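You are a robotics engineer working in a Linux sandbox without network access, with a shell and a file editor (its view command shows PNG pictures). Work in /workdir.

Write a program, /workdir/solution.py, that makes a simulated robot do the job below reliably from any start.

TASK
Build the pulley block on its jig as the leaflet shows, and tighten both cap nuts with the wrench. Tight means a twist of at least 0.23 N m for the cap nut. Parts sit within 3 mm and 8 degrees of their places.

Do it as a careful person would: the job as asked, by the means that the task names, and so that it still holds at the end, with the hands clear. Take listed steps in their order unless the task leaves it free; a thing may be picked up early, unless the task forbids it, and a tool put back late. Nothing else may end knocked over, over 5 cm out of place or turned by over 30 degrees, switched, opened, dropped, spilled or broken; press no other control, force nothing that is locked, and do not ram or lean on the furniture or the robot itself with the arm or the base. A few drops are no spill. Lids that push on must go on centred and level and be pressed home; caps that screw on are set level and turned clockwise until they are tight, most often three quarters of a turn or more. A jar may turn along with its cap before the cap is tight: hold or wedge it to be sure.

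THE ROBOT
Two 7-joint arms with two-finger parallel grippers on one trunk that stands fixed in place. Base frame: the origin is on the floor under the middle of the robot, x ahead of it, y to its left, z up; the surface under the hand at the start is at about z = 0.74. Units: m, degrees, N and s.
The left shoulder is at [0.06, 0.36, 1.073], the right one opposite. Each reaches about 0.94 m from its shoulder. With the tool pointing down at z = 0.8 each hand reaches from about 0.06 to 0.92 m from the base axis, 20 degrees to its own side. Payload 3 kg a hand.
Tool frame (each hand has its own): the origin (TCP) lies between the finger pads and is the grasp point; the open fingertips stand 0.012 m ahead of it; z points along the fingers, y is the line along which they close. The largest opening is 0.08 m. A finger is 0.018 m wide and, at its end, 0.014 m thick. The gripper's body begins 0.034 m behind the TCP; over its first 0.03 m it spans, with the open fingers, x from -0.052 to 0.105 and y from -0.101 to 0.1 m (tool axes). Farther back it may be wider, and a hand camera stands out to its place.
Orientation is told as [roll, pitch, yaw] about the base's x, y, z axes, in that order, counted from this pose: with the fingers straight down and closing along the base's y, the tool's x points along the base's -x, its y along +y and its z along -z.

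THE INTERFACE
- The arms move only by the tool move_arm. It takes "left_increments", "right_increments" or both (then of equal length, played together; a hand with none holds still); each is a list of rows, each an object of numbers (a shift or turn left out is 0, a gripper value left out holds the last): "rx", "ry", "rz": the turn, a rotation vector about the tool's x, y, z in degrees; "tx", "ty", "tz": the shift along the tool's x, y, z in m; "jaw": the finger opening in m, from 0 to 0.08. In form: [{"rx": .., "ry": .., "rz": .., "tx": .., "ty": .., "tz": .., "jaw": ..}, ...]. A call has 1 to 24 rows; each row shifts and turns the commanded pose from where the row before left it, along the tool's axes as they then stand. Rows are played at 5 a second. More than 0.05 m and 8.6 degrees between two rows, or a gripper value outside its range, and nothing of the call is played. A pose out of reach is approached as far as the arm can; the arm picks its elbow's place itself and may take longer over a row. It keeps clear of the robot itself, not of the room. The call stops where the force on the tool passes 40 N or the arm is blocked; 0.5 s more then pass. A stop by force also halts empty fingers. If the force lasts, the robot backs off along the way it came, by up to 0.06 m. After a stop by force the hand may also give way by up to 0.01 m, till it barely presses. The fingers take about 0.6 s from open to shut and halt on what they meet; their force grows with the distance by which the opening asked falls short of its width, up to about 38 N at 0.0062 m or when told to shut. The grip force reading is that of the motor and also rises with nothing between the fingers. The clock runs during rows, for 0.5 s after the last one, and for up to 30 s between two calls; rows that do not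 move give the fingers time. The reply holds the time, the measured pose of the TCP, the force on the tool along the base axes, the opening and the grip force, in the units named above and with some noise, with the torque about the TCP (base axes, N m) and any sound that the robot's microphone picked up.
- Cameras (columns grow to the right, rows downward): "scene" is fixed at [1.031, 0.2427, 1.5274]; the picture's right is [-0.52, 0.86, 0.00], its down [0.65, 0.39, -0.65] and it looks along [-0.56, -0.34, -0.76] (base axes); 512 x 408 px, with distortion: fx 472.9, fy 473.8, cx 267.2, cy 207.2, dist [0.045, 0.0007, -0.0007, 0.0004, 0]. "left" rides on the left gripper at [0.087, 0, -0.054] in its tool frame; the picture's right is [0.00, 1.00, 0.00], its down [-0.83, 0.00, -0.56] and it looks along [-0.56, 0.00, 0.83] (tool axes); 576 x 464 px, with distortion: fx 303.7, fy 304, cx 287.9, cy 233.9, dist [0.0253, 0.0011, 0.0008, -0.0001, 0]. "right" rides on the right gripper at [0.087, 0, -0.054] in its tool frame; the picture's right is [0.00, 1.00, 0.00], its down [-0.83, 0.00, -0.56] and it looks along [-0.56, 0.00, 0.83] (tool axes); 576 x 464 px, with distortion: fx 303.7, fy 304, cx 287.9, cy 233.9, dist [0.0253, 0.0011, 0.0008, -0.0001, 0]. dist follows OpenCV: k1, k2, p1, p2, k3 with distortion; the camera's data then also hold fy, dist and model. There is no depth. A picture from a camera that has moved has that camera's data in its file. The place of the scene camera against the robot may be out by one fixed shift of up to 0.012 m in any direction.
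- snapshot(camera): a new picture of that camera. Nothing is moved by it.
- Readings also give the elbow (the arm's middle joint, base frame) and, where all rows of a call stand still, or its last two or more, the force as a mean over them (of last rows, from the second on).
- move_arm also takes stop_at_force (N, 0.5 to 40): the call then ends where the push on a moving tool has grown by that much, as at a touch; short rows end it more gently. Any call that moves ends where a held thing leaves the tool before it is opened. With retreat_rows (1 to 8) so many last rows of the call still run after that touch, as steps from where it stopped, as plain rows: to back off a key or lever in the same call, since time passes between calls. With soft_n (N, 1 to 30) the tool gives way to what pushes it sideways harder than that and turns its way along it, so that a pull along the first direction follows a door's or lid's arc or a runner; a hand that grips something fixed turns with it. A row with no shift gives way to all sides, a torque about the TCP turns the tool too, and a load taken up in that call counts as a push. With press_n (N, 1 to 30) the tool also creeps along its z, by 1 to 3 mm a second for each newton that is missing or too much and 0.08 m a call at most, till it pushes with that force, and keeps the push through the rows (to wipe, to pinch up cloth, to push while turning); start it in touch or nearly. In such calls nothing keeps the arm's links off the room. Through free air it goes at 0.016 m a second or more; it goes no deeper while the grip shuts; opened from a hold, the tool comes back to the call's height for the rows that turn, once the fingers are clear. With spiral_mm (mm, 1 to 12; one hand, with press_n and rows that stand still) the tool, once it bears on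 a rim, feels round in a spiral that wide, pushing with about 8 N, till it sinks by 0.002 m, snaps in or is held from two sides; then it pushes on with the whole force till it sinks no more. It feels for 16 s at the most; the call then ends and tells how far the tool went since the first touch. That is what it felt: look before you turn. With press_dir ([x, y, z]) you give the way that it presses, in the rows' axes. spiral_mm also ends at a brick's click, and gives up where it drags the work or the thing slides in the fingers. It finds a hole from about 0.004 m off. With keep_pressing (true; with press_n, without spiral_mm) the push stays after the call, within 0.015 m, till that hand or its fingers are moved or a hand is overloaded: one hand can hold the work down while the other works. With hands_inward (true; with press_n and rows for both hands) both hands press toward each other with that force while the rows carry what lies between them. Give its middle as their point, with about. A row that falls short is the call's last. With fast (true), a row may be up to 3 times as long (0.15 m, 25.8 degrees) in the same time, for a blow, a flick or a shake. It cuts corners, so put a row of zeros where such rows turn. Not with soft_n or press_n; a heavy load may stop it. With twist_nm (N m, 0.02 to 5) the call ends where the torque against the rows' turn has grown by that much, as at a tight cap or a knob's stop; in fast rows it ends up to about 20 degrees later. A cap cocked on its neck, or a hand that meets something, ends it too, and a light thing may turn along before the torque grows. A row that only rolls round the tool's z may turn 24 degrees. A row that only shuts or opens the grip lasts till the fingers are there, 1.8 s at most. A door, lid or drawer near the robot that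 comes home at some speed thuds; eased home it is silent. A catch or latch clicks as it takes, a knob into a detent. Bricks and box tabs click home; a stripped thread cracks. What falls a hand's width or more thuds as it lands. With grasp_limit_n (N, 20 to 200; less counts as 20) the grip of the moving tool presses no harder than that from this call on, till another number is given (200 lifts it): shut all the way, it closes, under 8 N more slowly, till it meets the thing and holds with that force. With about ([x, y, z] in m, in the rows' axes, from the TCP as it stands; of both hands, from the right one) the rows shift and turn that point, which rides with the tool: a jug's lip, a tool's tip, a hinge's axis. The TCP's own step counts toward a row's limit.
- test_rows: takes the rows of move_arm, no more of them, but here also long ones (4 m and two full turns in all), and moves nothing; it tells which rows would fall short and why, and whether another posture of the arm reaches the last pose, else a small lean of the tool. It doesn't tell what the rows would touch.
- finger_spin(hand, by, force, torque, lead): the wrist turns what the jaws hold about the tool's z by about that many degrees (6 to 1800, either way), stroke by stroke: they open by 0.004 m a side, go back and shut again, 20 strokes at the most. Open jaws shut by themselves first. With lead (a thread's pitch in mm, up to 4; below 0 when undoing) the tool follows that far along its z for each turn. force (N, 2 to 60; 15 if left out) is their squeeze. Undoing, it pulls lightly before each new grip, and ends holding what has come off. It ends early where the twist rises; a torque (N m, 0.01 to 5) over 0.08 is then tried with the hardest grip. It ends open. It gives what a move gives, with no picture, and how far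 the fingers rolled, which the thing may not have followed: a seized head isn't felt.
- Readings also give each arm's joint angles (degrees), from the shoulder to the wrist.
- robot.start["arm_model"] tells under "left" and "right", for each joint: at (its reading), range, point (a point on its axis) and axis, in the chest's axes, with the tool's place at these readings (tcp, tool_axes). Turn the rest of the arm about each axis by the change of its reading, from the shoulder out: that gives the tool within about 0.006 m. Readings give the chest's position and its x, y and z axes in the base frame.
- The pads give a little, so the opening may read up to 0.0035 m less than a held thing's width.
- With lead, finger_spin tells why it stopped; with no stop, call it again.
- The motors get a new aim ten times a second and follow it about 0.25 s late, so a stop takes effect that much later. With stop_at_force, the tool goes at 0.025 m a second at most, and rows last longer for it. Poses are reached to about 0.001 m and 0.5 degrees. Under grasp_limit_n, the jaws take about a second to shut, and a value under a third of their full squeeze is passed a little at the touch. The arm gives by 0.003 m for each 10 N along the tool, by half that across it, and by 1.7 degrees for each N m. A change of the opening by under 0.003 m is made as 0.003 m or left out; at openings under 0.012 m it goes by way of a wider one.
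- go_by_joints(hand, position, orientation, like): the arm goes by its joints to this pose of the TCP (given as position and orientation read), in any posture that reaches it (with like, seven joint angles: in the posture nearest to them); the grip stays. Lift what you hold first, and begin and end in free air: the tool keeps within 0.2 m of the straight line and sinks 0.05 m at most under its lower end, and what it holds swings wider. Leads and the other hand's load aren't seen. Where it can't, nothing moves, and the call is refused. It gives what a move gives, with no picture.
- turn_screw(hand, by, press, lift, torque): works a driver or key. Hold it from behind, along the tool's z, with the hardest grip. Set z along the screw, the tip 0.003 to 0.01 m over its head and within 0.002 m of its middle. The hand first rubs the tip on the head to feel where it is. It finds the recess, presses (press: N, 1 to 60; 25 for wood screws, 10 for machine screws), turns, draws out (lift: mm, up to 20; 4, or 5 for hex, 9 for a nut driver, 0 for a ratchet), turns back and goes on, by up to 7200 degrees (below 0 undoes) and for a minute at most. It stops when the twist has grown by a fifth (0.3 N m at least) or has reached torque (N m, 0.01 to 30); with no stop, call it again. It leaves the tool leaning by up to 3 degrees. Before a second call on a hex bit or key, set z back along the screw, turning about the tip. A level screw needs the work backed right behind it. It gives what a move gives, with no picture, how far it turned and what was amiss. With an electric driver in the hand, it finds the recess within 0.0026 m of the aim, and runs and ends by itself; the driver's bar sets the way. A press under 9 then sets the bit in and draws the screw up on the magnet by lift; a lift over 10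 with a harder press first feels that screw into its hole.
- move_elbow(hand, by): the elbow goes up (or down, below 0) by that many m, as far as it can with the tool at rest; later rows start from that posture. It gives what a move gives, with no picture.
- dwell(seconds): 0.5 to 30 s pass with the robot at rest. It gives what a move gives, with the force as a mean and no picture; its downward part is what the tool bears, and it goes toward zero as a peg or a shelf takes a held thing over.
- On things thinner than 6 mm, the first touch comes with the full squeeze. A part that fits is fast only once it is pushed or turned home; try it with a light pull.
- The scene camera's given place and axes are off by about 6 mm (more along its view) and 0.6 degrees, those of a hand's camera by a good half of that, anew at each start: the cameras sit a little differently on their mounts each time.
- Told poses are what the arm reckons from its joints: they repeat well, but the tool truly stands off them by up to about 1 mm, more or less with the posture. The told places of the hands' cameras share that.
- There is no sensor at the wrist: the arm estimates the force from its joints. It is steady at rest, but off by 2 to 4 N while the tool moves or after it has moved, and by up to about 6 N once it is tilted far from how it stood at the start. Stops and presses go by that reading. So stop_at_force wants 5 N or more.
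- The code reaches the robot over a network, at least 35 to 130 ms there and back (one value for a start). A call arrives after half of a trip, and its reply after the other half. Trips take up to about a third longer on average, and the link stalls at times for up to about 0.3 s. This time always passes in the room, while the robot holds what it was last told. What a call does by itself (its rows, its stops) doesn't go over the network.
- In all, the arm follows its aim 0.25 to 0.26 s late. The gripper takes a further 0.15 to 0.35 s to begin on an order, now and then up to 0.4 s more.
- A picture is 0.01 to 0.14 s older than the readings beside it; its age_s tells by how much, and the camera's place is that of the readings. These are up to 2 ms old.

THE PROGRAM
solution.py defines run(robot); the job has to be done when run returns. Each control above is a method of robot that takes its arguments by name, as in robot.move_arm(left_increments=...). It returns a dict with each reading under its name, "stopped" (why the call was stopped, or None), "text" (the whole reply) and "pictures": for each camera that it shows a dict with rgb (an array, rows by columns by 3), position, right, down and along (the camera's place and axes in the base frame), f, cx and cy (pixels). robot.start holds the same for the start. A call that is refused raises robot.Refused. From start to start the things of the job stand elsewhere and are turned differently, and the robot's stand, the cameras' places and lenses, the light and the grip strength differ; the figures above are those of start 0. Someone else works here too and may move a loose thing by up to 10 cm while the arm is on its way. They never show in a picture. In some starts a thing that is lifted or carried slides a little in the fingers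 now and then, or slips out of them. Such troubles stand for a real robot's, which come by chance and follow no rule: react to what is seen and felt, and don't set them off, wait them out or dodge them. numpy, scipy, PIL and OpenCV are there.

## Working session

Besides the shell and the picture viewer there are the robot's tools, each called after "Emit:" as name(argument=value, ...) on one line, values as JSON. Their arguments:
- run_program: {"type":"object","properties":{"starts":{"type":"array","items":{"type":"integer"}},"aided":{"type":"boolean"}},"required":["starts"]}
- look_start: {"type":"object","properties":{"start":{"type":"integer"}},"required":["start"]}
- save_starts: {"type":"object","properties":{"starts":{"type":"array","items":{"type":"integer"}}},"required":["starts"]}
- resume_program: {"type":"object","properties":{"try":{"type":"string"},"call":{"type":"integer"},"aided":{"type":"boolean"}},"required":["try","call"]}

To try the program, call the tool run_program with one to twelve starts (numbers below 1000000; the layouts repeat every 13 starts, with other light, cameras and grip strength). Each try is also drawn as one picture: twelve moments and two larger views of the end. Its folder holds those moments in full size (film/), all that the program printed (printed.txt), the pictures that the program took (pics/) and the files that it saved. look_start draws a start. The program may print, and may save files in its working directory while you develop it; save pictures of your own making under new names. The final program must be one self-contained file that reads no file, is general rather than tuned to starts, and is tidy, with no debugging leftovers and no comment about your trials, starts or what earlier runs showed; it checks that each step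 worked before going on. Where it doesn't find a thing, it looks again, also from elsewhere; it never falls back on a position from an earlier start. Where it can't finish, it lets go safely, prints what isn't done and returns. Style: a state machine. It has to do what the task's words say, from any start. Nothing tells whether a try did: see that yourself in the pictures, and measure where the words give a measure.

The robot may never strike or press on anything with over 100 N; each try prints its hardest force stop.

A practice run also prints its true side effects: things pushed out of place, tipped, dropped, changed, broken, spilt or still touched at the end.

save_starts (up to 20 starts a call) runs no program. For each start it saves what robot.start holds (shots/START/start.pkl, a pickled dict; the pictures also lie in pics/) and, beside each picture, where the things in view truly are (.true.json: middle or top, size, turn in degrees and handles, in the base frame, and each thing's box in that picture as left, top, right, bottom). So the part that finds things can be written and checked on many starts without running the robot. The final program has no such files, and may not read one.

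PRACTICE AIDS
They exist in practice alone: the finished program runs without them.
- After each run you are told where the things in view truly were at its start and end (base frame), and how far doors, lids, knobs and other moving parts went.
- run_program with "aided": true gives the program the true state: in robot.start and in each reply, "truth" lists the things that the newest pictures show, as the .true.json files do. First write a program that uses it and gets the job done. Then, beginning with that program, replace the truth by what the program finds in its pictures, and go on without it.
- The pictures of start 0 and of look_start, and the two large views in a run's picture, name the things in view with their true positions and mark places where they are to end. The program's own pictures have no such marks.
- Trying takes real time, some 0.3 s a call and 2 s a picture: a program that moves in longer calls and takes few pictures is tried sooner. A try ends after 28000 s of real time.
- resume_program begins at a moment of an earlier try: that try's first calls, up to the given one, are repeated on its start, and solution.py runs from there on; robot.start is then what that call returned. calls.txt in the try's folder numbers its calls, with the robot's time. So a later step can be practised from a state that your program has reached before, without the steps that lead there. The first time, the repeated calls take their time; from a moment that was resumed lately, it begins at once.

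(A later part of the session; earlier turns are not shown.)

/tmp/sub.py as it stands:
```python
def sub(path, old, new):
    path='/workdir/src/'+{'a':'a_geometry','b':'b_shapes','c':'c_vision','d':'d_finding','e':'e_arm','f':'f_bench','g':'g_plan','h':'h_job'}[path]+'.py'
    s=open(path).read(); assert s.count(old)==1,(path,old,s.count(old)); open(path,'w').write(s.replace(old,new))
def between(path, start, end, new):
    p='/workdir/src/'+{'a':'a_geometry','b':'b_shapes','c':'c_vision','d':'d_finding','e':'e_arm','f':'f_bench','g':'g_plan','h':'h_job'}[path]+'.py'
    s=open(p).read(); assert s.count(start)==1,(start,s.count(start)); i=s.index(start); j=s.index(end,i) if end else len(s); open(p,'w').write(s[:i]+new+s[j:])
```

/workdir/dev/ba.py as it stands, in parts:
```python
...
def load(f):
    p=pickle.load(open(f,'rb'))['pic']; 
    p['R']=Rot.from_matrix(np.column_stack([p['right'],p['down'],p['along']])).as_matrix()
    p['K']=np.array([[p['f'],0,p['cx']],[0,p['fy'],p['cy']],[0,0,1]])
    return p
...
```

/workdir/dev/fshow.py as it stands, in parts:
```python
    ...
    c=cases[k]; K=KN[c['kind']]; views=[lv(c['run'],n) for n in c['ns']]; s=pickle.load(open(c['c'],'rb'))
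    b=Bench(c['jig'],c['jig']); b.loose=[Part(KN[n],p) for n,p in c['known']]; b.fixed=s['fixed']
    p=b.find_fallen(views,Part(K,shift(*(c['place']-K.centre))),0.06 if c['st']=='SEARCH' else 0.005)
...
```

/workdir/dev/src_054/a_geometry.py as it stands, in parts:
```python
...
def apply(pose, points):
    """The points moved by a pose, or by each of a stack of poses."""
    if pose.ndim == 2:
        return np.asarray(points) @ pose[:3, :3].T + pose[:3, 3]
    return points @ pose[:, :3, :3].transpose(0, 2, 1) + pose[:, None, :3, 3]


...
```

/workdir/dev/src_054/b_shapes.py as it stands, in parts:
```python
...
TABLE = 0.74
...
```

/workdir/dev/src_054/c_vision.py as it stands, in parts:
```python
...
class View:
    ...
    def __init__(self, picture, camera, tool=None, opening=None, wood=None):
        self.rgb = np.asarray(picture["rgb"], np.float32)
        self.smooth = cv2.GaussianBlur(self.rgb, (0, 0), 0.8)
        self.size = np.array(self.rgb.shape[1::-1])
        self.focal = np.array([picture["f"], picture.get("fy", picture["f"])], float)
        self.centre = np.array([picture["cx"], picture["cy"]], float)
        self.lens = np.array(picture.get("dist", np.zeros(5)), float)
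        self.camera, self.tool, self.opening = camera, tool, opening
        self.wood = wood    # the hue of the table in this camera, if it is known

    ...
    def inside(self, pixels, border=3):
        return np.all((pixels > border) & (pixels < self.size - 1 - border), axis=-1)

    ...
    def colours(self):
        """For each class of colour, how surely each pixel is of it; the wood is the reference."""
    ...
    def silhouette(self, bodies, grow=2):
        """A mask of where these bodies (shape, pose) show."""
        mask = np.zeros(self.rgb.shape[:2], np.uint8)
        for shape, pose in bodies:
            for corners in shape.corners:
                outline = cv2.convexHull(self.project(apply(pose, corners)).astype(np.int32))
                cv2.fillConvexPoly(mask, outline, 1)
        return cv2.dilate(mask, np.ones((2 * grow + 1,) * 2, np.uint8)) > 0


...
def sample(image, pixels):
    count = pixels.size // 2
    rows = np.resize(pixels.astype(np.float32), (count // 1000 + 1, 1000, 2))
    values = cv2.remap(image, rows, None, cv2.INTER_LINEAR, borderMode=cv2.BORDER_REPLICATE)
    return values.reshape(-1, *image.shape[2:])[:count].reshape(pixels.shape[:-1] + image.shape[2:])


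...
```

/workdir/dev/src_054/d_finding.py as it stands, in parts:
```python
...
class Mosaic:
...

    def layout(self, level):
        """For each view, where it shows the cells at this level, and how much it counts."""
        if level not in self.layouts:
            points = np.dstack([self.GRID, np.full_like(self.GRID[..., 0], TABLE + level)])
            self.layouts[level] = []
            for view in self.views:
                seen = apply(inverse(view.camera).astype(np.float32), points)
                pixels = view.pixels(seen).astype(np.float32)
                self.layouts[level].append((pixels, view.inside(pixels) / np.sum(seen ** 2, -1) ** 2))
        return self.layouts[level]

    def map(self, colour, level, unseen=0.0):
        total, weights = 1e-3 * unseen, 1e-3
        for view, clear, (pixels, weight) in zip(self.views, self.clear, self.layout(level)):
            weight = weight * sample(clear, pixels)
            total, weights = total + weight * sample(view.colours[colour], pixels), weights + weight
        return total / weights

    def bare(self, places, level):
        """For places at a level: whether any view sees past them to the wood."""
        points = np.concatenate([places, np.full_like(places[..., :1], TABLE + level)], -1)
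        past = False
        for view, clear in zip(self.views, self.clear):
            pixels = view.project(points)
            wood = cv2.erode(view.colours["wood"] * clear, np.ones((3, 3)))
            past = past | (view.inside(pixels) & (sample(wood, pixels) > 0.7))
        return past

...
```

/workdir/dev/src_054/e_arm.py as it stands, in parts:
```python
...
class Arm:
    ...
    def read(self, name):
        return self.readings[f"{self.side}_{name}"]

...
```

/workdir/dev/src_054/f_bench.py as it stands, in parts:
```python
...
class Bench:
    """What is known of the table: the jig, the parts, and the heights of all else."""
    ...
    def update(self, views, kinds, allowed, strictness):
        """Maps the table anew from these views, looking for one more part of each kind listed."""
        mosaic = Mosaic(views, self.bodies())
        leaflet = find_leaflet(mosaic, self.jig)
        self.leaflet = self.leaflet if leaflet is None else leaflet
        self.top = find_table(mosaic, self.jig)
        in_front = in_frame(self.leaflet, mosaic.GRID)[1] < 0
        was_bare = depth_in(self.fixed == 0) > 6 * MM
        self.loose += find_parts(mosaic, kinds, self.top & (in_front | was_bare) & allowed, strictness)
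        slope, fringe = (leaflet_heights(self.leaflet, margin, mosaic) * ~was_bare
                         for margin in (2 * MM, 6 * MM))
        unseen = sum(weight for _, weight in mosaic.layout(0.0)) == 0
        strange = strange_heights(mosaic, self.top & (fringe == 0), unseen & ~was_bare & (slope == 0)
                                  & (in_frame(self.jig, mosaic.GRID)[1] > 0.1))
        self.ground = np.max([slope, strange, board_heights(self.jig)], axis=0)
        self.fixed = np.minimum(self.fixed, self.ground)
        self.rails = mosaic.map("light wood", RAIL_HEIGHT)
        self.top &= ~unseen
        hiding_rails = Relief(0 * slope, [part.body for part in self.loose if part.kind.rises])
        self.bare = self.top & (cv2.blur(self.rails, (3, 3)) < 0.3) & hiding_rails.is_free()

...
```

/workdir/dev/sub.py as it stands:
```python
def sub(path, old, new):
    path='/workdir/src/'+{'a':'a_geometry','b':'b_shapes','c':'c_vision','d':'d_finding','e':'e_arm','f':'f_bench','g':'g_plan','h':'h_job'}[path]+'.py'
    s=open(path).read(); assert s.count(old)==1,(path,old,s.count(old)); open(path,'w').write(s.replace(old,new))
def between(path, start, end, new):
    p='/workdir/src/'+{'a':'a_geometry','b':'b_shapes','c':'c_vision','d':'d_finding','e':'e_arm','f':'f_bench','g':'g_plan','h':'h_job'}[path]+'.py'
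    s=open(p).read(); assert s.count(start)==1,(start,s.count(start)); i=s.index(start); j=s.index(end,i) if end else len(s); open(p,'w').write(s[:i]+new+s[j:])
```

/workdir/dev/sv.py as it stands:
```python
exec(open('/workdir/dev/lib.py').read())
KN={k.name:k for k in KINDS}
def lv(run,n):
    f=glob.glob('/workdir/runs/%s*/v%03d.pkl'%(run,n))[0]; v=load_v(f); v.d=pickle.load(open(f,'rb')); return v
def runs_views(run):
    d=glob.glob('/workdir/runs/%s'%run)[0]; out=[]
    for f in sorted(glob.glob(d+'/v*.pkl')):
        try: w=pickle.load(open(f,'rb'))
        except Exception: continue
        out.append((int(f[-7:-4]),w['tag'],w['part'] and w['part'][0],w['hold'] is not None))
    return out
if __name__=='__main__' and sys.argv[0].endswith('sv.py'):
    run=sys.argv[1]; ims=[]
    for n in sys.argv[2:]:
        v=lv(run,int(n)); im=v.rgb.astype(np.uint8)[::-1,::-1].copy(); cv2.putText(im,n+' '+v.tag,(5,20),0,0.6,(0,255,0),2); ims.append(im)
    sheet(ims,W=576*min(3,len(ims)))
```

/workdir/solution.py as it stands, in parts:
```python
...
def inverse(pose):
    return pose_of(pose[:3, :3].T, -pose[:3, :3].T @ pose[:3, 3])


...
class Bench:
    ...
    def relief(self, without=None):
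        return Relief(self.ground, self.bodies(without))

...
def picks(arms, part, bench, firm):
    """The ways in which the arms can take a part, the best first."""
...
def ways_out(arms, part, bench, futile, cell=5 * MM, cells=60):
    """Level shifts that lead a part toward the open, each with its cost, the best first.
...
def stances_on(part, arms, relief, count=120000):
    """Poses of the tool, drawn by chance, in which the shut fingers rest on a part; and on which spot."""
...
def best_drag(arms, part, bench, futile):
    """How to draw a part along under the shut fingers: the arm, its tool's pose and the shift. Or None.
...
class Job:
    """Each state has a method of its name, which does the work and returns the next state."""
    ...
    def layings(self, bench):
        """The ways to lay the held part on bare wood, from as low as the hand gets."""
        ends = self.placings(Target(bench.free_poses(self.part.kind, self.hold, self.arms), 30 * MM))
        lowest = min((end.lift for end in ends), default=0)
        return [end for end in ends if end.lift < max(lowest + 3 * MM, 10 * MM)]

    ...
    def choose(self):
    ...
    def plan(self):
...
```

View /workdir/runs/057_start2032/film.png

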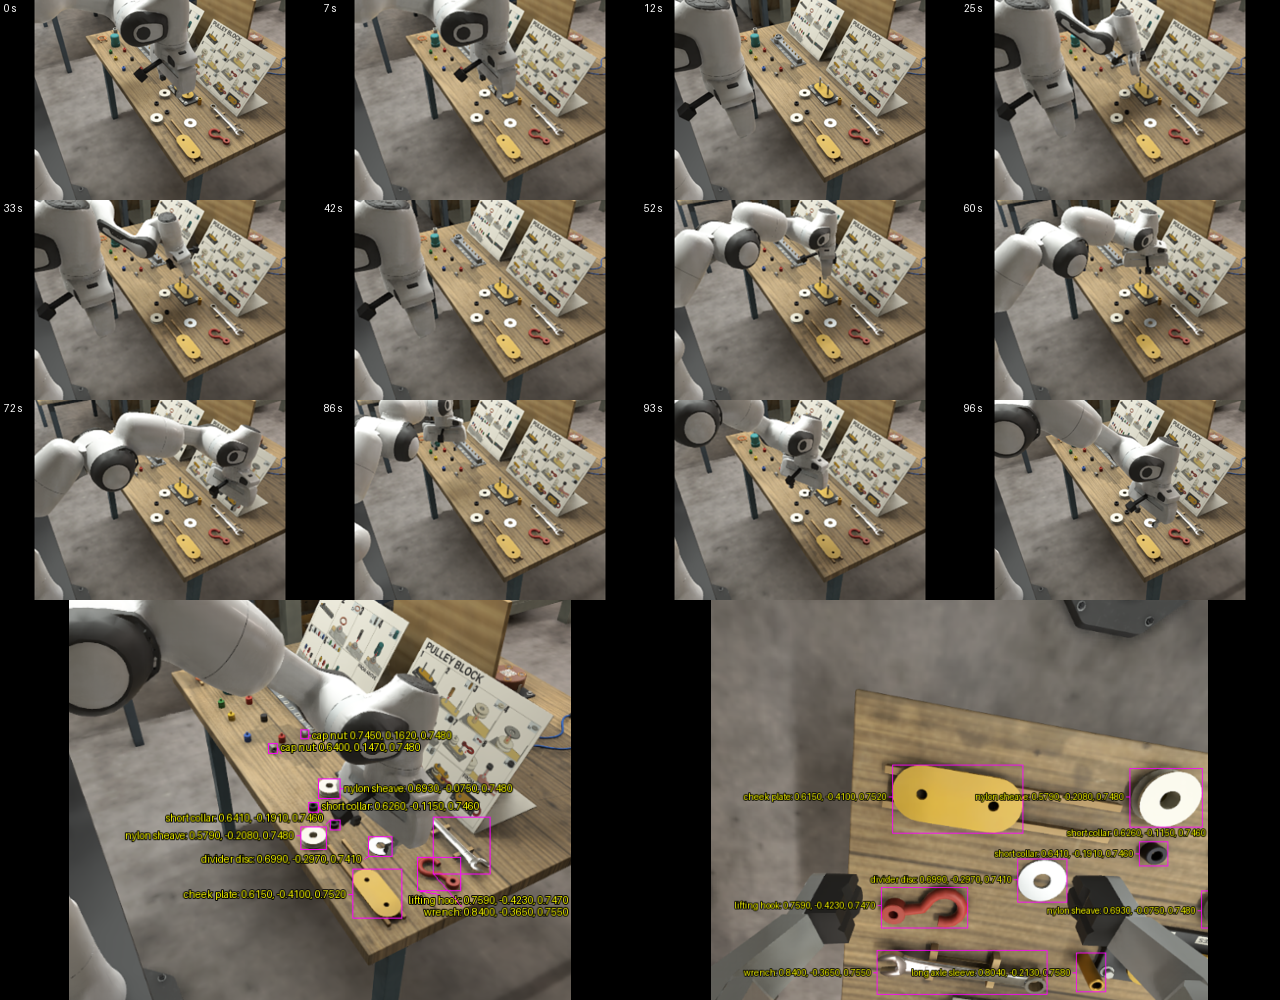

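```bash
cd /workdir; cat src/g_plan.py; cat dev/dry.py; cat dev/hook.py dev/mk.sh
```

```text
# ---------------------------------------------------------------------------
# Planning: where to look from, how to take a part, and how to set it down
# ---------------------------------------------------------------------------

PITCHES = np.arange(-45, 46, 7.5)
ROLLS = 0, -6, 6, -11, 11, -15, 15, -18, 18, -22, 22
NEW_GRIP = 6            # the cost of laying a part down to take it anew


@dataclass(eq=False)
class Target:
    """Where a part is to go."""
    poses: np.ndarray           # any of these will do
    leeway: float               # how far above its pose the part may be let go
    firm: bool = False          # whether it takes a firm grip
    swing: float = 0            # how far the part is to be swung there, clockwise, if there is room
    load: np.ndarray = None     # the points of the part that have to stay clear of things


@dataclass(eq=False)
class Pick:
    arm: Arm
    tool: np.ndarray
    grip: Grip
    firm: bool
    cost: float


@dataclass(eq=False)
class Placing:
    pose: np.ndarray
    lift: float     # how far above that pose the part has to be let go
    swing: float    # how far it can be swung there
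    cost: float


def awkwardness(arm, tools, relief, headroom=0.0):
    """How hard the arm finds each pose: inf if it is out of reach or a link would hit something."""
    cost, angles = arm.chain.solve(tools)
    if headroom:
        cost = np.maximum(cost, arm.chain.solve(shift(z=headroom) @ tools)[0])
    hand = apply(tools, np.array([[0, 0, 0], [0, 0, -0.2]]))[..., None, :2]
    other_arm = np.array([arm.home[:2, 3], arm.chain.points[0, :2]]) * [1, -1]
    crowded = np.linalg.norm(hand - other_arm, axis=-1).min((1, 2)) < 0.29
    overlaps = arm.chain.overlaps(angles, relief)
    cost[crowded | (overlaps[:2].min(0) > 0)] = np.inf
    return cost + np.clip(overlaps.max(0) / 0.02, 0, 3)


def viewpoint(arm, target, distance, relief, yaw, pitch):
    """The pose from which an arm best sees a point, and its cost.

    The wishes are a distance, a yaw from the arm's bearing, and a pitch that steepens the view.
    """
    options = np.array(list(itertools.product(range(-75, 181, 15), range(-30, 31, 15), (1, 1.3, 1.7))))
    bearing = arm.chain.bearing(shift(*target)[None])[0]
    tools = np.array([turn(z=bearing + arm.chain.mirror * a) @ DOWN @ turn(y=b) for a, b, _ in options])
    aims = apply(CAMERA_MOUNT, np.outer(options[:, 2] * distance, turn(x=5)[:3, 2]))
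    tools[:, :3, 3] = target - np.einsum("nij,nj->ni", tools[:, :3, :3], aims)
    around = target + apply(twins(60), np.array([[10 * MM, 0, 0]]))
    in_sight = relief.in_sight(around, (tools @ CAMERA_MOUNT)[:, :3, 3], 28 * MM).mean(0)
    cost = (awkwardness(arm, tools, relief) + abs(options - [yaw, pitch, 1]) @ [1 / 40, 1 / 20, 4]
            + 3 * (1 - in_sight))
    cost[relief.lift(tools, hand_points(WIDE_OPEN), roomy=True) > -12 * MM] = np.inf
    return tools[np.argmin(cost)], cost.min()


def camera_gap(arm, kind, hold):
    """How near a held part comes to the hand's camera, which shows nothing that is too near."""
    return np.linalg.norm(kind.shape.hull - (hold @ arm.mount)[:3, 3], axis=1).min()


def loose_grips(part):
    """Grips from all sides for a small part, which then turns as the fingers shut on it."""
    for yaw in ALL_ROUND if part.kind.reach < SMALL else ():
        frame = inverse(part.pose) @ shift(*part.middle) @ turn(z=yaw)
        width = np.ptp(apply(inverse(frame), part.kind.shape.hull)[:, 1])
        yield Grip(frame, width, 3.5, False, give=width - 8 * MM)


def picks(arms, part, bench, firm):
    """The ways in which the arms can take a part, the best first."""
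    relief, others = bench.relief(), bench.relief(without=part)
    found, is_round = [], part.kind.period == 0
    for grip in (*part.kind.grips, *loose_grips(part)):
        frame = part.pose @ grip.frame
        slant = abs(90 - tilt_of(frame @ turn(x=90)))
        if slant > 20 or (firm and not grip.firm):
            continue
        leans = np.array(list(itertools.product(ROLLS[:1] if firm or is_round else ROLLS, PITCHES)))
        dip = is_round * abs(frame[2, 1]) * grip.width / 2      # met on one side only, it would tip up
        upright = shift(*(frame[:3, 3] - dip * UP)) @ turn(z=heading(frame[:, 1]) - 90) @ DOWN
        tools = np.array([upright @ turn(x=roll) @ turn(y=pitch) @ shift(z=-BITE)
                          for roll, pitch in leans])
        points = hand_points(grip.opening)
        lifts = relief.lift(tools, points)
        tools[:, 2, 3] += np.clip(lifts + 1.5 * MM, 0, np.maximum(lifts, grip.slack))
        tips = apply(tools, hand_points(grip.opening, grip.width)[len(HAND_BULK):])
        on_rails = value_at(bench.rails, tips) * (tips[..., 2] < TABLE + RAIL_HEIGHT + MM)
        costs = (grip.cost + slant / 5 + abs(leans) @ [1 / 7, 1 / 20] + 0.05 * on_rails.sum(1)
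                 + (others.lift(tools, points, roomy=True) > 2 * MM)
                 + 2 * np.maximum(lifts - grip.slack, 0) / MM)
        found += [(tool, grip, grip.firm and roll == 0, cost) for tool, (roll, _), cost, lift
                  in zip(tools, leans, costs, lifts) if lift < 6 * MM]
    if not found:
        return []
    tools = np.array([entry[0] for entry in found])
    ways = [Pick(arm, tool, grip, is_firm, cost + extra) for arm in arms
            for (tool, grip, is_firm, cost), extra in zip(found, awkwardness(arm, tools, relief, 0.08))
            if np.isfinite(extra) and camera_gap(arm, part.kind, inverse(part.pose) @ tool) > 0.032]
    return sorted(ways, key=lambda way: way.cost)


def placings(arm, hold, grip, target, relief):
    """The ways to set a held part down, the best first. `hold` is the tool's pose in its frame."""
    leans = 180 - tilt_of(target.poses @ hold)
    poses, leans = target.poses[leans < 62], leans[leans < 62]
    if not len(poses):
        return []
    points = hand_points(grip.width, grip.opening)
    if target.load is not None:
        points = np.vstack([points, apply(inverse(hold), target.load)])
    swings = np.arange(0, target.swing + 1, 6)
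    tools = np.concatenate([poses @ turn(z=-swing) @ hold for swing in swings])
    lifts = np.maximum(relief.lift(tools, points), 0)
    tools[:, 2, 3] += lifts
    costs = (awkwardness(arm, tools, relief, 0.07) + (relief.lift(tools, HAND_BULK, roomy=True) > 0)
             + np.where(lifts <= target.leeway, lifts / 0.02, np.inf)).reshape(len(swings), -1)
    free = np.isfinite(costs).cumprod(0)
    costs = leans / 20 + np.where(free, costs, 8).mean(0)
    return [Placing(poses[k], lifts[k], swings[free[:, k].sum() - 1], costs[k])
            for k in np.argsort(costs) if free[:3, k].all()]


def direct_pick(ways, part, targets, relief):
    """Of these ways to take a part, the best after which it can go straight to its first target.

    Its cost then includes setting the part down, there and at its later targets. Or None.
    """
    best = None
    for way in ways:
        if best and way.cost >= best.cost:
            break
        hold, cost = inverse(part.pose) @ way.tool, way.cost
        for target, at_most in zip(targets, (np.inf, NEW_GRIP, NEW_GRIP)):
            if np.isfinite(cost):
                ends = (way.firm or not target.firm) and placings(way.arm, hold, way.grip, target, relief)
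                cost += min(ends[0].cost, at_most) if ends else at_most
        if cost < (best.cost if best else np.inf):
            best = replace(way, cost=cost)
    return best


def stopover(ends, arms, part, targets, bench):
    """Of these ways to lay a part down, the pose from which a new grip best takes it on."""
    relief = bench.relief(without=part)
    best, least = ends[0].pose, np.inf
    for count, end in enumerate(sorted(ends, key=lambda end: end.cost + CHANCE.uniform(0, 4))):
        moved = Part(part.kind, end.pose)
        way = direct_pick(picks(arms, moved, bench, targets[0].firm), moved, targets, relief)
        if way and end.cost + way.cost < least:
            best, least = end.pose, end.cost + way.cost
        if least < 1.5 * len(targets) + count / 6 or count > 60:
            break
    return best


def ways_out(arms, part, bench, futile, cell=5 * MM, cells=60):
    """Level shifts that lead a part toward the open, each with its cost, the best first.

    `futile` lists the shifts that have been tried from where the part still lies.
    """
    bench = copy.copy(bench)
    bench.remove(part)
    shape = part.kind.shape
    points = apply(part.pose, np.vstack([shape.hull[::len(shape.hull) // 100 + 1], shape.filling(100)]))
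    places = points + cell * np.moveaxis(np.mgrid[-cells:cells + 1, -cells:cells + 1, :1], 0, -1)
    rails = np.float32(cv2.blur(bench.rails, (3, 3)) > 0.6) * RAIL_HEIGHT
    walls = Relief(np.maximum(bench.ground, rails), bench.bodies(), up_to=points[:, 2].max() + 3 * MM)
    caught = np.mean((walls.under(places) > 2 * MM) | ~value_at(bench.top, places), -1)
    tolls = cell * (10 + 800 * np.sqrt(caught) + 300 * value_at(bench.rails, places).mean(-1))
    room = value_at(depth_in(bench.top & bench.relief().is_free()), places)
    stretch = np.max([arm.chain.stretch(places[..., :2].mean(2)) for arm in arms], axis=0)
    to_go = 30 * np.mean(ramp(room, 0.05, 0), -1) + 20 * np.maximum(stretch - 0.72, 0)
    for _ in range(cells):
        to_go = np.minimum(to_go, ndimage.minimum_filter(to_go, 3) + tolls)
    headings = np.array([turn(z=yaw)[:3, 0] for yaw in range(0, 360, 10)])
    doubts = CHANCE.uniform(0, 1, len(headings)) + sum(8 * ramp(headings @ unit(way), 0.3, 0.9)
                                                       for way in futile)
    ways = []
    for length in (6, 9, 13, 18, 24, 32, 42):
        paths = tuple(cells + np.rint(np.linspace(0, length * headings[:, :2], length + 1)).astype(int).T)
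        costs, rests = tolls[paths].sum(1) + doubts, to_go[paths][:, -1]
        for k in np.argsort(costs + 1.2 * rests)[:2]:
            way = length * cell * headings[k]
            later = picks(arms, Part(part.kind, shift(*way) @ part.pose), bench, False)
            rest = 0.3 * rests[k] + later[0].cost / 2 if later else 1.5 * rests[k] + 6
            ways.append((way, costs[k] + rest))
    return sorted(ways, key=lambda entry: entry[1])


def stances_on(part, arms, relief, count=120000):
    """Poses of the tool, drawn by chance, in which the shut fingers rest on a part; and on which spot."""
    shape, points = part.kind.shape, hand_points(0.0)
    columns = apply(part.pose, shape.filling(40))[:, None] + np.linspace(0.04 * UP, 0, 41)
    inside = shape.distance(apply(inverse(part.pose), columns)) < 0
    spots = CHANCE.choice(columns[range(len(columns)), inside.argmax(1)], count)
    places, leans, tips = np.zeros((3, count, 6))
    places[:, :3], places[:, 5] = spots, CHANCE.uniform(0, 360, count)
    leans[:, 3], leans[:, 4] = CHANCE.choice((0, -30, 30, *ROLLS), count), CHANCE.uniform(-45, 45, count)
    tips[:, :3] = np.c_[np.tanh(leans[:, [4, 3]] / 2), np.ones(count)] * [9, -14, -12] * MM
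    tools = steps_as_poses(places) @ DOWN @ steps_as_poses(leans) @ steps_as_poses(tips)
    kept = np.flatnonzero(relief.lift(tools, points[::12]) < 0)[:12000]
    kept = kept[relief.lift(tools[kept], points) < 0][:5000]
    kept = kept[np.isfinite([awkwardness(arm, tools[kept], relief, 0.03) for arm in arms]).any(0)][:600]
    return tools[kept], spots[kept]


def best_drag(arms, part, bench, futile):
    """How to draw a part along under the shut fingers: the arm, its tool's pose and the shift. Or None.

    Where the hand has no room for the whole way out, it goes as far as it can.
    """
    others, points = bench.relief(without=part), hand_points(0.0)
    tools, spots = stances_on(part, arms, others)
    if not len(tools):
        return None
    levers, at_start = spots - part.middle, [awkwardness(arm, tools, others, 0.03) for arm in arms]
    best, least = None, np.inf
    for way, cost in ways_out(arms, part, bench, futile):
        if cost > least:
            break
        shares = np.cumprod([others.lift(shift(*by) @ tools, points) < 0
                             for by in np.linspace(way / 14, way, 14)], axis=0).mean(0)
        ends = tools + np.multiply.outer(shares, shift(*way) - EYE)
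        pinch = np.max([others.lift(poses, HAND_BULK, roomy=True)
                        for poses in np.linspace(tools, ends, 4)], axis=0)
        costs = (cost + 20 * (1 - shares) + (180 - tilt_of(tools)) / 20 + np.maximum(pinch / MM + 8, 0) / 5
                 + (np.linalg.norm(levers, axis=1) - levers @ unit(way) / 2) / 0.015)
        costs[shares * np.linalg.norm(way) < 15 * MM] = np.inf
        for arm, start in zip(arms, at_start):
            total = costs + (start + awkwardness(arm, ends, others, 0.03)) / 2
            if total.min() < least:
                best, least = (arm, tools[total.argmin()], way * shares[total.argmin()]), total.min()
    return best
exec(open('/workdir/dev/st.py').read())
R=np.random.default_rng(1)
def fresh(s):
    d=pickle.load(open('/workdir/dev/bench%d.pkl'%s,'rb')); j=Dry(Fake(s))
    b=j.bench=Bench(d['jig'],d['leaflet']); b.fixed=d['ground']; b.top,b.ground,b.rails=d['top'],d['ground'],d['light']; b.bare=b.top&(cv2.blur(b.rails,(3,3))<0.3); b.loose=[Part(KN[n],p) for n,p in d['parts']]
    b.bare&=Relief(0*b.ground,[p.body for p in b.loose if p.kind.rises]).is_free()
    j.surveys=1; j.out=[]; j.arm=j.arms[0]; return j
def jitter(pose,mm,deg): return shift(*R.normal(0,mm*MM,2))@about_middle(Shape(Prism(circle(1),0,1)),pose,R.normal(0,deg))
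class Dry(Job):
    def inspect(s): s.inspected=True; s.part.pose=jitter(s.part.pose,0.5,0.5); return State.PLAN
    def drag(s): s.out.append('DRAG! '+s.part.kind.name+str(np.round(s.part.middle*1e3))); return State.FINISH
    def survey(s): s.out.append('SURVEY!'); return State.CHOOSE
    def pick(s):
        s.arm=s.way.arm; s.hold=nudged(inverse(s.part.pose)@s.way.tool,R.normal(0,1,6)*[4e-4,2e-4,4e-4,.3,.3,.3]); s.bench.loose.remove(s.part)
        if s.part.kind is wrench and s.wrench_home is None: s.wrench_home=s.part.pose
        s.out.append('%s %s%.0f c%.1f'%(s.part.kind.name[-4:],s.arm.side[0],180-tilt_of(s.way.tool),s.way.cost)+('x%d'%(s.way.grip.frame[0,3]*1e3) if s.part.kind is wrench else '')); return State.CARRY
    def lay_down(s,pose):
        s.out.append('LAY(%d,%d,y%d,t%d)'%(*pose[:2,3]*1e3,heading(pose[:,0]),tilt_of(pose))); s.hold=None; s.part.pose=jitter(pose,1,2); s.inspected=False; s.bench.loose.append(s.part)
    def mount(s):
        s.part.pose=s.end.pose; s.hold=None; s.bench.mounted.append(s.part)
        if s.part.kind is nut: s.part.pose=s.seat(s.steps[0])@turn(z=R.uniform(0,60)); s.nuts[s.steps[0].stud]=s.part; s.part.need=R.uniform(26,42)
        s.out.append('|'); return s.step_done()
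    def fit(s):
        n=s.nuts[s.steps[0].stud]; a=min(s.end.swing,n.need); n.need-=a; n.pose=n.pose@turn(z=-a); s.out.append('fit c%.1f y%d s%d'%(s.end.cost,heading(s.end.pose[:,0]),s.end.swing)); return s.step_done() if n.need<=0 else State.CARRY
    def put_back(s):
        p,lift=s.end.pose,s.end.lift; s.out.append('back t%.0f +%.0f'%(tilt_of(p),lift*1e3)); s.hold=None; return s.step_done()
    def align(s): p=[p for p in s.bench.mounted if p.kind is hook][0]; s.out.append("align "+" ".join("%.1f"%min([w.cost for w in picks(s.arms,Part(hook_by_bow,p.pose),s.bench,True)],default=99) for a in (0,20,-40) if not setattr(p,"pose",p.pose@turn(z=a)))); return s.step_done()
    def finish(s): s.out.append('LEFT %d'%len(s.steps) if s.steps else 'OK')
if sys.argv[0].endswith('dry.py'):
    for n in map(int,sys.argv[1:]):
        t=time.time(); j=fresh(n%13)
        if n>=13:
            j.bench.mounted=[Part(s.kind,j.seat(s)@turn(z=R.uniform(0,60)*(s.kind is nut))) for s in STEPS[:11] if s.state is State.MOUNT]; j.steps=list(STEPS[11:]); j.bench.loose=[p for p in j.bench.loose if p.kind is wrench]
            j.nuts={-1:j.bench.mounted[8],1:j.bench.mounted[9]}
            for p in j.nuts.values(): p.need=R.uniform(26,42)
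        j.state=State.CHOOSE; j.run(); print(n,' '.join(j.out),'%.0fs'%(time.time()-t),flush=True)


# ---- dev hook ----
import pickle as _pk, time as _tm, traceback as _tb
_log = open('log.txt', 'w'); _jlog = open('joints.txt', 'w'); _n = [0]; _tag = ['']; _calls = [0]; _job = [None]; _truth = [None]; _t = [0]
def LOG(*a):
    with np.printoptions(precision=2, suppress=True, linewidth=200):
        print(*[round(float(x), 2) if isinstance(x, (float, np.floating)) else x for x in a], file=_log, flush=True)
def P6(T):
    return None if T is None else '(%.1f %.1f %.1f y%.1f t%.1f)' % (*(T[:3, 3] * 1000 - [0, 0, 740]), heading(T[:, 0]), tilt_of(T))
def D6(a, b): return step_between(a, b) * [1e3, 1e3, 1e3, 1, 1, 1]
_View_init = View.__init__
def _vinit(self, picture, camera, tool=None, opening=None, wood=None):
    _View_init(self, picture, camera, tool, opening, wood); self.n = _n[0]
    p = {k: v for k, v in picture.items() if k != 'rgb'}
    p['png'] = cv2.imencode('.png', np.asarray(picture['rgb']))[1]
    j = _job[0]
    _pk.dump(dict(pic=p, camera=camera, tool=tool, opening=opening, wood=wood, tag=_tag[0], truth=_truth[0], hold=j.hold, part=j.part and (j.part.kind.name, j.part.pose),
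                  jig=j.bench and j.bench.jig, mounted=j.bench and [(q.kind.name, q.pose) for q in j.bench.mounted], loose=j.bench and [(q.kind.name, q.pose) for q in j.bench.loose]), open('v%03d.pkl' % _n[0], 'wb')); _n[0] += 1
View.__init__ = _vinit
class _Robot:
    def __init__(s, r): s._r = r
    def __getattr__(s, k):
        f = getattr(s._r, k)
        if k in ('start', 'Refused'): return f
        def g(**kw):
            r = f(**kw); _calls[0] += 1; _t[0] = r.get('time_s', _t[0])
            if k == 'snapshot': _truth[0] = r.get('truth')
            else: print(_calls[0], k, *[r.get(h + x) for h in ('left', 'right') for x in ('_position', '_orientation', '_joint angles', '_elbow')], file=_jlog, flush=True)
            odd = [l for l in r['text'].split('\n') if l and not l.startswith(('left_', 'right_', 'chest', 'time_s', 'hardest press', 'stops so', 'left joints', 'right joints', 'picture'))]
            if odd and k != 'snapshot': LOG('      !', _calls[0], k, [a for a in kw if 'incr' not in a][:1], ' | '.join(odd).split('; the commanded')[0].replace('the force on the tool changed by as much as was asked', 'touch')[:230])
            return r
        return g
def _true(kind, p):
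    c = [t for t in _truth[0] or [] if kind.name.split()[-1] in t['name']]
    if not c: return ''
    t = min(c, key=lambda t: np.linalg.norm(np.array(t['centre']) - p))
    return 'true%s y%s t%s' % (np.round((np.array(t['centre']) - p) * 1e3).astype(int).tolist(), t.get('yaw'), t.get('tilt'))
def _wrap(name, say):
    f = globals()[name]
    def g(*a, **k):
        r = f(*a, **k); say(r, *a, **k); return r
    globals()[name] = g
_wrap('calibrate', lambda r, v, j: LOG('   cal', D6(CAMERA_MOUNT, r[0]), P6(r[1]), r[2]))
_wrap('find_in_hand', lambda r, v, kind, hold, *a: LOG('   hand v%d' % v.n, D6(EYE, inverse(r[0]) @ hold @ EYE)[3:], 'mid', (apply(inverse(r[0]), kind.centre) - apply(inverse(hold), kind.centre)) * 1e3, 'sh', r[1], 'w', v.opening * 1e3, _true(kind, apply(v.tool @ inverse(r[0]), kind.centre))))
_wrap('find_pivoted', lambda r, v, kind, hold, *a: LOG('   pivot v%d' % v.n, D6(EYE, inverse(r[0]) @ hold @ EYE)[3:], 'mid', (apply(inverse(r[0]), kind.centre) - apply(inverse(hold), kind.centre)) * 1e3, 'sh', r[1], 'w', v.opening * 1e3, _true(kind, apply(v.tool @ inverse(r[0]), kind.centre))))
Job.see_hold.__defaults__ = Job.see_hold.__defaults__[:-1] + (find_in_hand,)
_wrap('find_on_stud', lambda r, v, kind, seat, *a: LOG('   stud v%d' % v[-1].n, D6(seat, r[0]), 'sh', r[1], _true(kind, apply(r[0], kind.centre))))
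_wrap('sightings', lambda r, m, kind, *a: _tag[0] == 'inspect' and LOG('   seen v%d' % m.views[-1].n, [(P6(p.pose), _true(kind, p.middle)) for p in r]))
_wrap('find_fallen', lambda r, v, kind, *a: LOG('   fallen v%d' % v[-1].n, r and (P6(r.pose), _true(kind, r.middle))))
_wrap('refine', lambda r, v, kind, pose, *a: _tag[0] in ('pick', 'put_back') and LOG('   refine v%d' % v[-1].n, (r[0][:3, 3] - pose[:3, 3]) * 1e3, D6(pose, r[0])[3:], 'sh', r[1], _true(kind, apply(r[0], kind.centre))))
_wrap('find_through_ring', lambda r, v, pose, w: LOG('   through v%d' % v.n, D6(pose, r), P6(r), _true(nut, apply(r, nut.centre))))
_rh = Job.ring_height
def _r(self):
    r = _rh(self); LOG('   ring', r * 1e3, P6(self.arm.tool @ inverse(self.hold)), np.array(self.arm.read('wrist_force')), np.array(self.arm.read('ft_torque')), _true(nut, self.seat(self.steps[0])[:3, 3])); return r
Job.ring_height = _r
_feel = Arm.feel
def _f(self, *a):
    r = _feel(self, *a); LOG('   feel short', r * 1e3, P6(self.tool), np.array(self.read('wrist_force'))); return r
Arm.feel = _f
def _state(name):
    f = getattr(Job, name)
    def g(self):
        _tag[0] = name; _job[0] = self; t = _tm.process_time()
        if name not in ('choose', 'plan', 'carry'): LOG(name.upper(), self.part.kind.name if self.part else '', 'call', _calls[0], 't%d' % _t[0], 'v%d' % _n[0])
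        if name == 'choose' and self.bench and self.hold is None and self.steps:
            b = self.bench
            _pk.dump(dict(jig=b.jig, leaflet=b.leaflet, top=b.top, ground=b.ground, light=b.rails, parts=[(p.kind.name, p.pose) for p in b.loose], mounted=[(p.kind.name, p.pose) for p in b.mounted],
                          arms=[(a.side, a.mount, a.jig) for a in self.arms], woods=[a.wood for a in self.arms], fixed=b.fixed, fallen=[p.fallen for p in b.loose], arm=self.arm.side, steps=len(self.steps), nuts={k: b.mounted.index(v) for k, v in self.nuts.items()}, home=self.wrench_home), open('c%04d.pkl' % _calls[0], 'wb'))
        try: r = f(self)
        except Exception as e:
            LOG('   EXC', repr(e), '' if isinstance(e, Hindered) else _tb.format_exc()); raise
        if name == 'plan' and self.inspected: LOG('   plan', self.way and (self.way.arm.side, P6(self.way.tool), round(self.way.cost, 1), self.way.firm), 'clearing' * self.clearing)
        if name == 'survey': LOG('   loose', [(p.kind.name[-4:], *np.round(p.middle[:2] * 1e3).astype(int).tolist()) for p in self.bench.loose])
        if _tm.process_time() - t > 25: LOG('   cpu', _tm.process_time() - t, 'MB', __import__('resource').getrusage(0).ru_maxrss // 1024)
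        return r
    setattr(Job, name, g)
for _s in State: _state(_s.name.lower())
def run(robot):
    Job(_Robot(robot)).run()
#!/bin/bash
cd /workdir; cat src/[a-z]_*.py dev/hook.py $1 > solution.py; python -m py_compile solution.py
```

```bash
cd /workdir; sed -i "s/; run=sys.argv/; RUN=sys.argv/; s/png'%run/png'%RUN/" dev/mem.py; cat dev/st.py | head -20; cat >> dev/mem.py <<'EOF'
class Fake:
    Refused=KeyError
    start=pickle.load(open('/workdir/shots/4/start.pkl','rb'))
j=Job(Fake()); j.bench=b; j.arm=j.arms[1]
j.choose(); mark('choose'); j.plan(); mark('plan')
for k in (0,1,10):
    q=b.loose[k]
    t,_=stances_on(q,j.arms,b.relief(without=q)); mark('stances %d'%len(t))
    w=ways_out(j.arms,q,b,[]); mark('ways %s'%(w[0],))
    r=best_drag(j.arms,q,b,[]); mark('drag')
    way=picks(j.arms,q,b,False)[0]; mark('picks')
    j.part,j.way,j.arm,j.hold=q,way,way.arm,inverse(q.pose)@way.tool
    e=j.layings(b); mark('layings %d'%len(e))
EOF
python3 dev/mem.py solution.py
```

```text
exec(open('/workdir/dev/sv.py').read())
class Fake:
    class Refused(Exception): pass
    def __init__(s,n): s.start=pickle.load(open('/workdir/shots/%d/start.pkl'%(n%13),'rb'))
def job(run,c):
    d=glob.glob('/workdir/runs/%s'%run)[0]; s=pickle.load(open(d+'/c%04d.pkl'%c,'rb'))
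    j=Job(Fake(int(d.split('start')[-1])))
    b=j.bench=Bench(s['jig'],s['leaflet']); b.fixed=s['ground']; b.top,b.ground,b.rails=s['top'],s['ground'],s['light']
    b.bare=b.top&(cv2.blur(b.rails,(3,3))<0.3); b.loose=[Part(KN[n],p) for n,p in s['parts']]; b.mounted=[Part(KN[n],p) for n,p in s['mounted']]
    for a,(side,mount,jig) in zip(j.arms,s['arms']):
        a.mount,a.jig=mount,jig
        if side==s['arm']: j.arm=a
    for a, w in zip(j.arms, s.get('woods', [])): a.wood = w
    for p, f in zip(b.loose, s.get('fallen', [])): p.fallen = f
    b.fixed = s.get('fixed', b.fixed)
    j.steps=list(STEPS[len(STEPS)-s['steps']:]); j.nuts={k:b.mounted[i] for k,i in s['nuts'].items()}; j.wrench_home=s['home']; j.surveys=1
    return j
def bench_image(b,marks=(),scale=1):
    h=b.relief().tight-TABLE
    im=cv2.applyColorMap(np.uint8(np.clip(np.sqrt(h/0.1),0,1)*255),cv2.COLORMAP_TURBO)[:,:,::-1].copy()
import {'VmHWM': 101, 'RssAnon': 49, 'RssFile': 43} 0.6
jig {'VmHWM': 162, 'RssAnon': 84, 'RssFile': 51} 4.0
calibrate {'VmHWM': 206, 'RssAnon': 138, 'RssFile': 51} 6.6
calibrate {'VmHWM': 212, 'RssAnon': 161, 'RssFile': 51} 9.2
survey {'VmHWM': 493, 'RssAnon': 374, 'RssFile': 52} 50.0
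cheek plate [ 0.61631 -0.40907  0.7508 ]; wrench [ 0.83981 -0.36451  0.75544]; hook [ 0.75999 -0.42305  0.74662]; sheave [ 0.57932 -0.20719  0.74835]; sheave [ 0.69356 -0.07403  0.74832]; disc [ 0.69985 -0.29563  0.74201]; sleeve [ 0.80521 -0.21137  0.75821]; collar [ 0.6269  -0.11443  0.74536]; collar [ 0.64155 -0.1896   0.74543]; cap nut [0.64041 0.14807 0.74851]; cap nut [0.74657 0.16832 0.74851]; 
26877.516 154517 139549 11891.468
after {'VmHWM': 426, 'RssAnon': 374, 'RssFile': 52} 50.0
fallen {'VmHWM': 427, 'RssAnon': 374, 'RssFile': 53} 71.9
fallen {'VmHWM': 427, 'RssAnon': 374, 'RssFile': 53} 95.8
fallen {'VmHWM': 427, 'RssAnon': 374, 'RssFile': 53} 118.4
relief {'VmHWM': 427, 'RssAnon': 374, 'RssFile': 53} 118.4
choose {'VmHWM': 428, 'RssAnon': 375, 'RssFile': 53} 125.8
plan {'VmHWM': 428, 'RssAnon': 375, 'RssFile': 53} 126.2
stances 600 {'VmHWM': 428, 'RssAnon': 375, 'RssFile': 53} 129.9
ways (array([ 0.02598076, -0.015     ,  0.        ]), np.float64(2.2431191467860203)) {'VmHWM': 428, 'RssAnon': 375, 'RssFile': 53} 134.3
drag {'VmHWM': 428, 'RssAnon': 375, 'RssFile': 53} 146.0
picks {'VmHWM': 428, 'RssAnon': 375, 'RssFile': 53} 146.3
layings 329 {'VmHWM': 428, 'RssAnon': 375, 'RssFile': 53} 146.6
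stances 600 {'VmHWM': 428, 'RssAnon': 375, 'RssFile': 53} 150.3
ways (array([1.8369702e-18, 3.0000000e-02, 0.0000000e+00]), np.float64(4.286759470675056)) {'VmHWM': 428, 'RssAnon': 375, 'RssFile': 53} 156.1
drag {'VmHWM': 428, 'RssAnon': 375, 'RssFile': 53} 166.4
picks {'VmHWM': 428, 'RssAnon': 375, 'RssFile': 53} 166.7
layings 171 {'VmHWM': 428, 'RssAnon': 375, 'RssFile': 53} 166.8
stances 600 {'VmHWM': 428, 'RssAnon': 375, 'RssFile': 53} 169.3
ways (array([-0.05629165, -0.0325    ,  0.        ]), np.float64(2.49189023564341)) {'VmHWM': 428, 'RssAnon': 375, 'RssFile': 53} 183.3
drag {'VmHWM': 428, 'RssAnon': 375, 'RssFile': 53} 207.7
picks {'VmHWM': 428, 'RssAnon': 375, 'RssFile': 53} 208.4
layings 192 {'VmHWM': 428, 'RssAnon': 375, 'RssFile': 53} 208.5
```

```bash
cd /workdir; cat > /tmp/e.py <<'EOF'
exec(open('dev/sub.py').read())
sub('c','''        self.rgb = np.asarray(picture["rgb"], np.float32)
        self.smooth = cv2.GaussianBlur(self.rgb, (0, 0), 0.8)
        self.size = np.array(self.rgb.shape[1::-1])
''','''        self.smooth = cv2.GaussianBlur(np.asarray(picture["rgb"], np.float32), (0, 0), 0.8)
        self.size = np.array(self.smooth.shape[1::-1])
''')
sub('c','np.zeros(self.rgb.shape[:2], np.uint8)','np.zeros(self.smooth.shape[:2], np.uint8)')
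between('d','    def layout(self, level):','    def bare(self, places, level):','''    def layout(self, level):
        """For each view: which cells it shows at this level, at what pixels, and how much they count."""
        if level not in self.layouts:
            points = np.dstack([self.GRID, np.full_like(self.GRID[..., 0], TABLE + level)])
            self.layouts[level] = []
            for view in self.views:
                seen = apply(inverse(view.camera).astype(np.float32), points)
                pixels = np.concatenate([np.float32(view.pixels(rows)) for rows in np.array_split(seen, 10)])
                shown = view.inside(pixels)
                self.layouts[level].append((shown, pixels[shown], 1 / np.sum(seen[shown] ** 2, -1) ** 2))
        return self.layouts[level]

    def map(self, colour, level, unseen=0.0):
        weights = np.full_like(self.GRID[..., 0], 1e-3)
        total = weights * unseen
        for view, clear, (shown, pixels, weight) in zip(self.views, self.clear, self.layout(level)):
            weight = weight * sample(clear, pixels)
            total[shown] += weight * sample(view.colours[colour], pixels)
            weights[shown] += weight
        return total / weights

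''')
sub('f','unseen = sum(weight for _, weight in mosaic.layout(0.0)) == 0','unseen = ~np.any([shown for shown, _, _ in mosaic.layout(0.0)], axis=0)')
EOF
python3 /tmp/e.py; cat src/[a-z]_*.py > /tmp/new.py; awk 'length>108' /tmp/new.py
sed -i "s/    print(t,rss(),round(time.process_time(),1)); /    __import__('ctypes').CDLL('libc.so.6').malloc_trim(0); print(t,rss(),round(time.process_time(),1)); /; s/for k in (0,1,10)/for k in (1,)/" dev/mem.py; python3 dev/mem.py /tmp/new.py
```

```text
                pixels = np.concatenate([np.float32(view.pixels(rows)) for rows in np.array_split(seen, 10)])
import {'VmHWM': 101, 'RssAnon': 41, 'RssFile': 43} 0.7
jig {'VmHWM': 160, 'RssAnon': 64, 'RssFile': 51} 3.8
calibrate {'VmHWM': 193, 'RssAnon': 106, 'RssFile': 51} 5.9
calibrate {'VmHWM': 194, 'RssAnon': 106, 'RssFile': 51} 7.9
survey {'VmHWM': 340, 'RssAnon': 176, 'RssFile': 52} 48.3
cheek plate [ 0.61631 -0.40907  0.7508 ]; wrench [ 0.83981 -0.36451  0.75544]; hook [ 0.75999 -0.42305  0.74662]; sheave [ 0.57932 -0.20719  0.74835]; sheave [ 0.69356 -0.07403  0.74832]; disc [ 0.69985 -0.29563  0.74201]; sleeve [ 0.80521 -0.21137  0.75821]; collar [ 0.6269  -0.11443  0.74536]; collar [ 0.64155 -0.1896   0.74543]; cap nut [0.64041 0.14807 0.74851]; cap nut [0.74657 0.16832 0.74851]; 
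26877.516 154517 139549 11891.468
after {'VmHWM': 228, 'RssAnon': 123, 'RssFile': 52} 48.3
fallen {'VmHWM': 307, 'RssAnon': 123, 'RssFile': 53} 70.0
relief {'VmHWM': 207, 'RssAnon': 70, 'RssFile': 53} 70.0
choose {'VmHWM': 217, 'RssAnon': 73, 'RssFile': 53} 75.8
plan {'VmHWM': 186, 'RssAnon': 73, 'RssFile': 53} 76.1
stances 600 {'VmHWM': 367, 'RssAnon': 73, 'RssFile': 53} 78.6
ways (array([-0.015     , -0.02598076,  0.        ]), np.float64(3.5518387251195422)) {'VmHWM': 340, 'RssAnon': 73, 'RssFile': 53} 83.4
drag {'VmHWM': 369, 'RssAnon': 73, 'RssFile': 53} 92.8
picks {'VmHWM': 200, 'RssAnon': 73, 'RssFile': 53} 93.1
layings 171 {'VmHWM': 183, 'RssAnon': 73, 'RssFile': 53} 93.3
```

```bash
cd /workdir; cat > /tmp/e.py <<'EOF'
exec(open('dev/sub.py').read())
sub('d','pixels = np.concatenate([np.float32(view.pixels(rows)) for rows in np.array_split(seen, 10)])','pixels = np.vstack([np.float32(view.pixels(rows)) for rows in np.array_split(seen, 10)])')
EOF
python3 /tmp/e.py; cat src/[a-z]_*.py > /tmp/new.py
python3 - <<'EOF'
s=open('/workdir/dev/mem.py').read()
s=s[:s.index("del V[4:]")]
s=s.replace("b=Bench(","""def spy(name):
    f=globals()[name]
    def g(*a,**k):
        mark('  before '+name); r=f(*a,**k); mark('  in '+name); return r
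    globals()[name]=g
for n in ('find_leaflet','find_table','sightings','leaflet_heights','strange_heights','board_heights'): spy(n)
b=Bench(""")
open('/tmp/mem2.py','w').write(s)
EOF
python3 /tmp/mem2.py /tmp/new.py
```

```text
import {'VmHWM': 101, 'RssAnon': 41, 'RssFile': 43} 0.7
jig {'VmHWM': 160, 'RssAnon': 64, 'RssFile': 51} 3.2
calibrate {'VmHWM': 193, 'RssAnon': 106, 'RssFile': 51} 5.4
calibrate {'VmHWM': 194, 'RssAnon': 106, 'RssFile': 51} 7.4
  before leaflet_heights {'VmHWM': 189, 'RssAnon': 78, 'RssFile': 51} 7.5
  in leaflet_heights {'VmHWM': 149, 'RssAnon': 79, 'RssFile': 51} 7.5
  before board_heights {'VmHWM': 131, 'RssAnon': 79, 'RssFile': 51} 7.5
  in board_heights {'VmHWM': 146, 'RssAnon': 81, 'RssFile': 51} 7.5
  before find_leaflet {'VmHWM': 143, 'RssAnon': 89, 'RssFile': 51} 7.5
  in find_leaflet {'VmHWM': 253, 'RssAnon': 173, 'RssFile': 51} 9.8
  before find_table {'VmHWM': 225, 'RssAnon': 173, 'RssFile': 51} 9.8
  in find_table {'VmHWM': 272, 'RssAnon': 183, 'RssFile': 51} 10.1
  before sightings {'VmHWM': 250, 'RssAnon': 184, 'RssFile': 51} 10.1
  in sightings {'VmHWM': 271, 'RssAnon': 195, 'RssFile': 51} 11.7
  before sightings {'VmHWM': 248, 'RssAnon': 195, 'RssFile': 51} 11.7
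  in sightings {'VmHWM': 290, 'RssAnon': 206, 'RssFile': 51} 19.1
  before sightings {'VmHWM': 258, 'RssAnon': 206, 'RssFile': 51} 19.2
  in sightings {'VmHWM': 285, 'RssAnon': 207, 'RssFile': 52} 23.3
  before sightings {'VmHWM': 260, 'RssAnon': 207, 'RssFile': 52} 23.3
  in sightings {'VmHWM': 283, 'RssAnon': 212, 'RssFile': 52} 23.7
  before sightings {'VmHWM': 264, 'RssAnon': 212, 'RssFile': 52} 23.7
  in sightings {'VmHWM': 283, 'RssAnon': 213, 'RssFile': 52} 24.1
  before sightings {'VmHWM': 273, 'RssAnon': 213, 'RssFile': 52} 24.1
  in sightings {'VmHWM': 294, 'RssAnon': 217, 'RssFile': 52} 24.9
  before sightings {'VmHWM': 276, 'RssAnon': 217, 'RssFile': 52} 25.0
  in sightings {'VmHWM': 295, 'RssAnon': 217, 'RssFile': 52} 26.1
  before sightings {'VmHWM': 276, 'RssAnon': 217, 'RssFile': 52} 26.1
  in sightings {'VmHWM': 296, 'RssAnon': 218, 'RssFile': 52} 42.1
  before leaflet_heights {'VmHWM': 271, 'RssAnon': 217, 'RssFile': 52} 42.1
  in leaflet_heights {'VmHWM': 293, 'RssAnon': 219, 'RssFile': 52} 42.2
  before leaflet_heights {'VmHWM': 271, 'RssAnon': 219, 'RssFile': 52} 42.2
  in leaflet_heights {'VmHWM': 293, 'RssAnon': 220, 'RssFile': 52} 42.2
  before strange_heights {'VmHWM': 285, 'RssAnon': 221, 'RssFile': 52} 42.2
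  in strange_heights {'VmHWM': 334, 'RssAnon': 223, 'RssFile': 52} 42.8
  before board_heights {'VmHWM': 275, 'RssAnon': 222, 'RssFile': 52} 42.8
  in board_heights {'VmHWM': 289, 'RssAnon': 224, 'RssFile': 52} 42.8
survey {'VmHWM': 321, 'RssAnon': 176, 'RssFile': 52} 43.2
cheek plate [ 0.61631 -0.40907  0.7508 ]; wrench [ 0.83981 -0.36451  0.75544]; hook [ 0.75999 -0.42305  0.74662]; sheave [ 0.57932 -0.20719  0.74835]; sheave [ 0.69356 -0.07403  0.74832]; disc [ 0.69985 -0.29563  0.74201]; sleeve [ 0.80521 -0.21137  0.75821]; collar [ 0.6269  -0.11443  0.74536]; collar [ 0.64155 -0.1896   0.74543]; cap nut [0.64041 0.14807 0.74851]; cap nut [0.74657 0.16832 0.74851]; 
26877.516 154517 139549 11891.468
```

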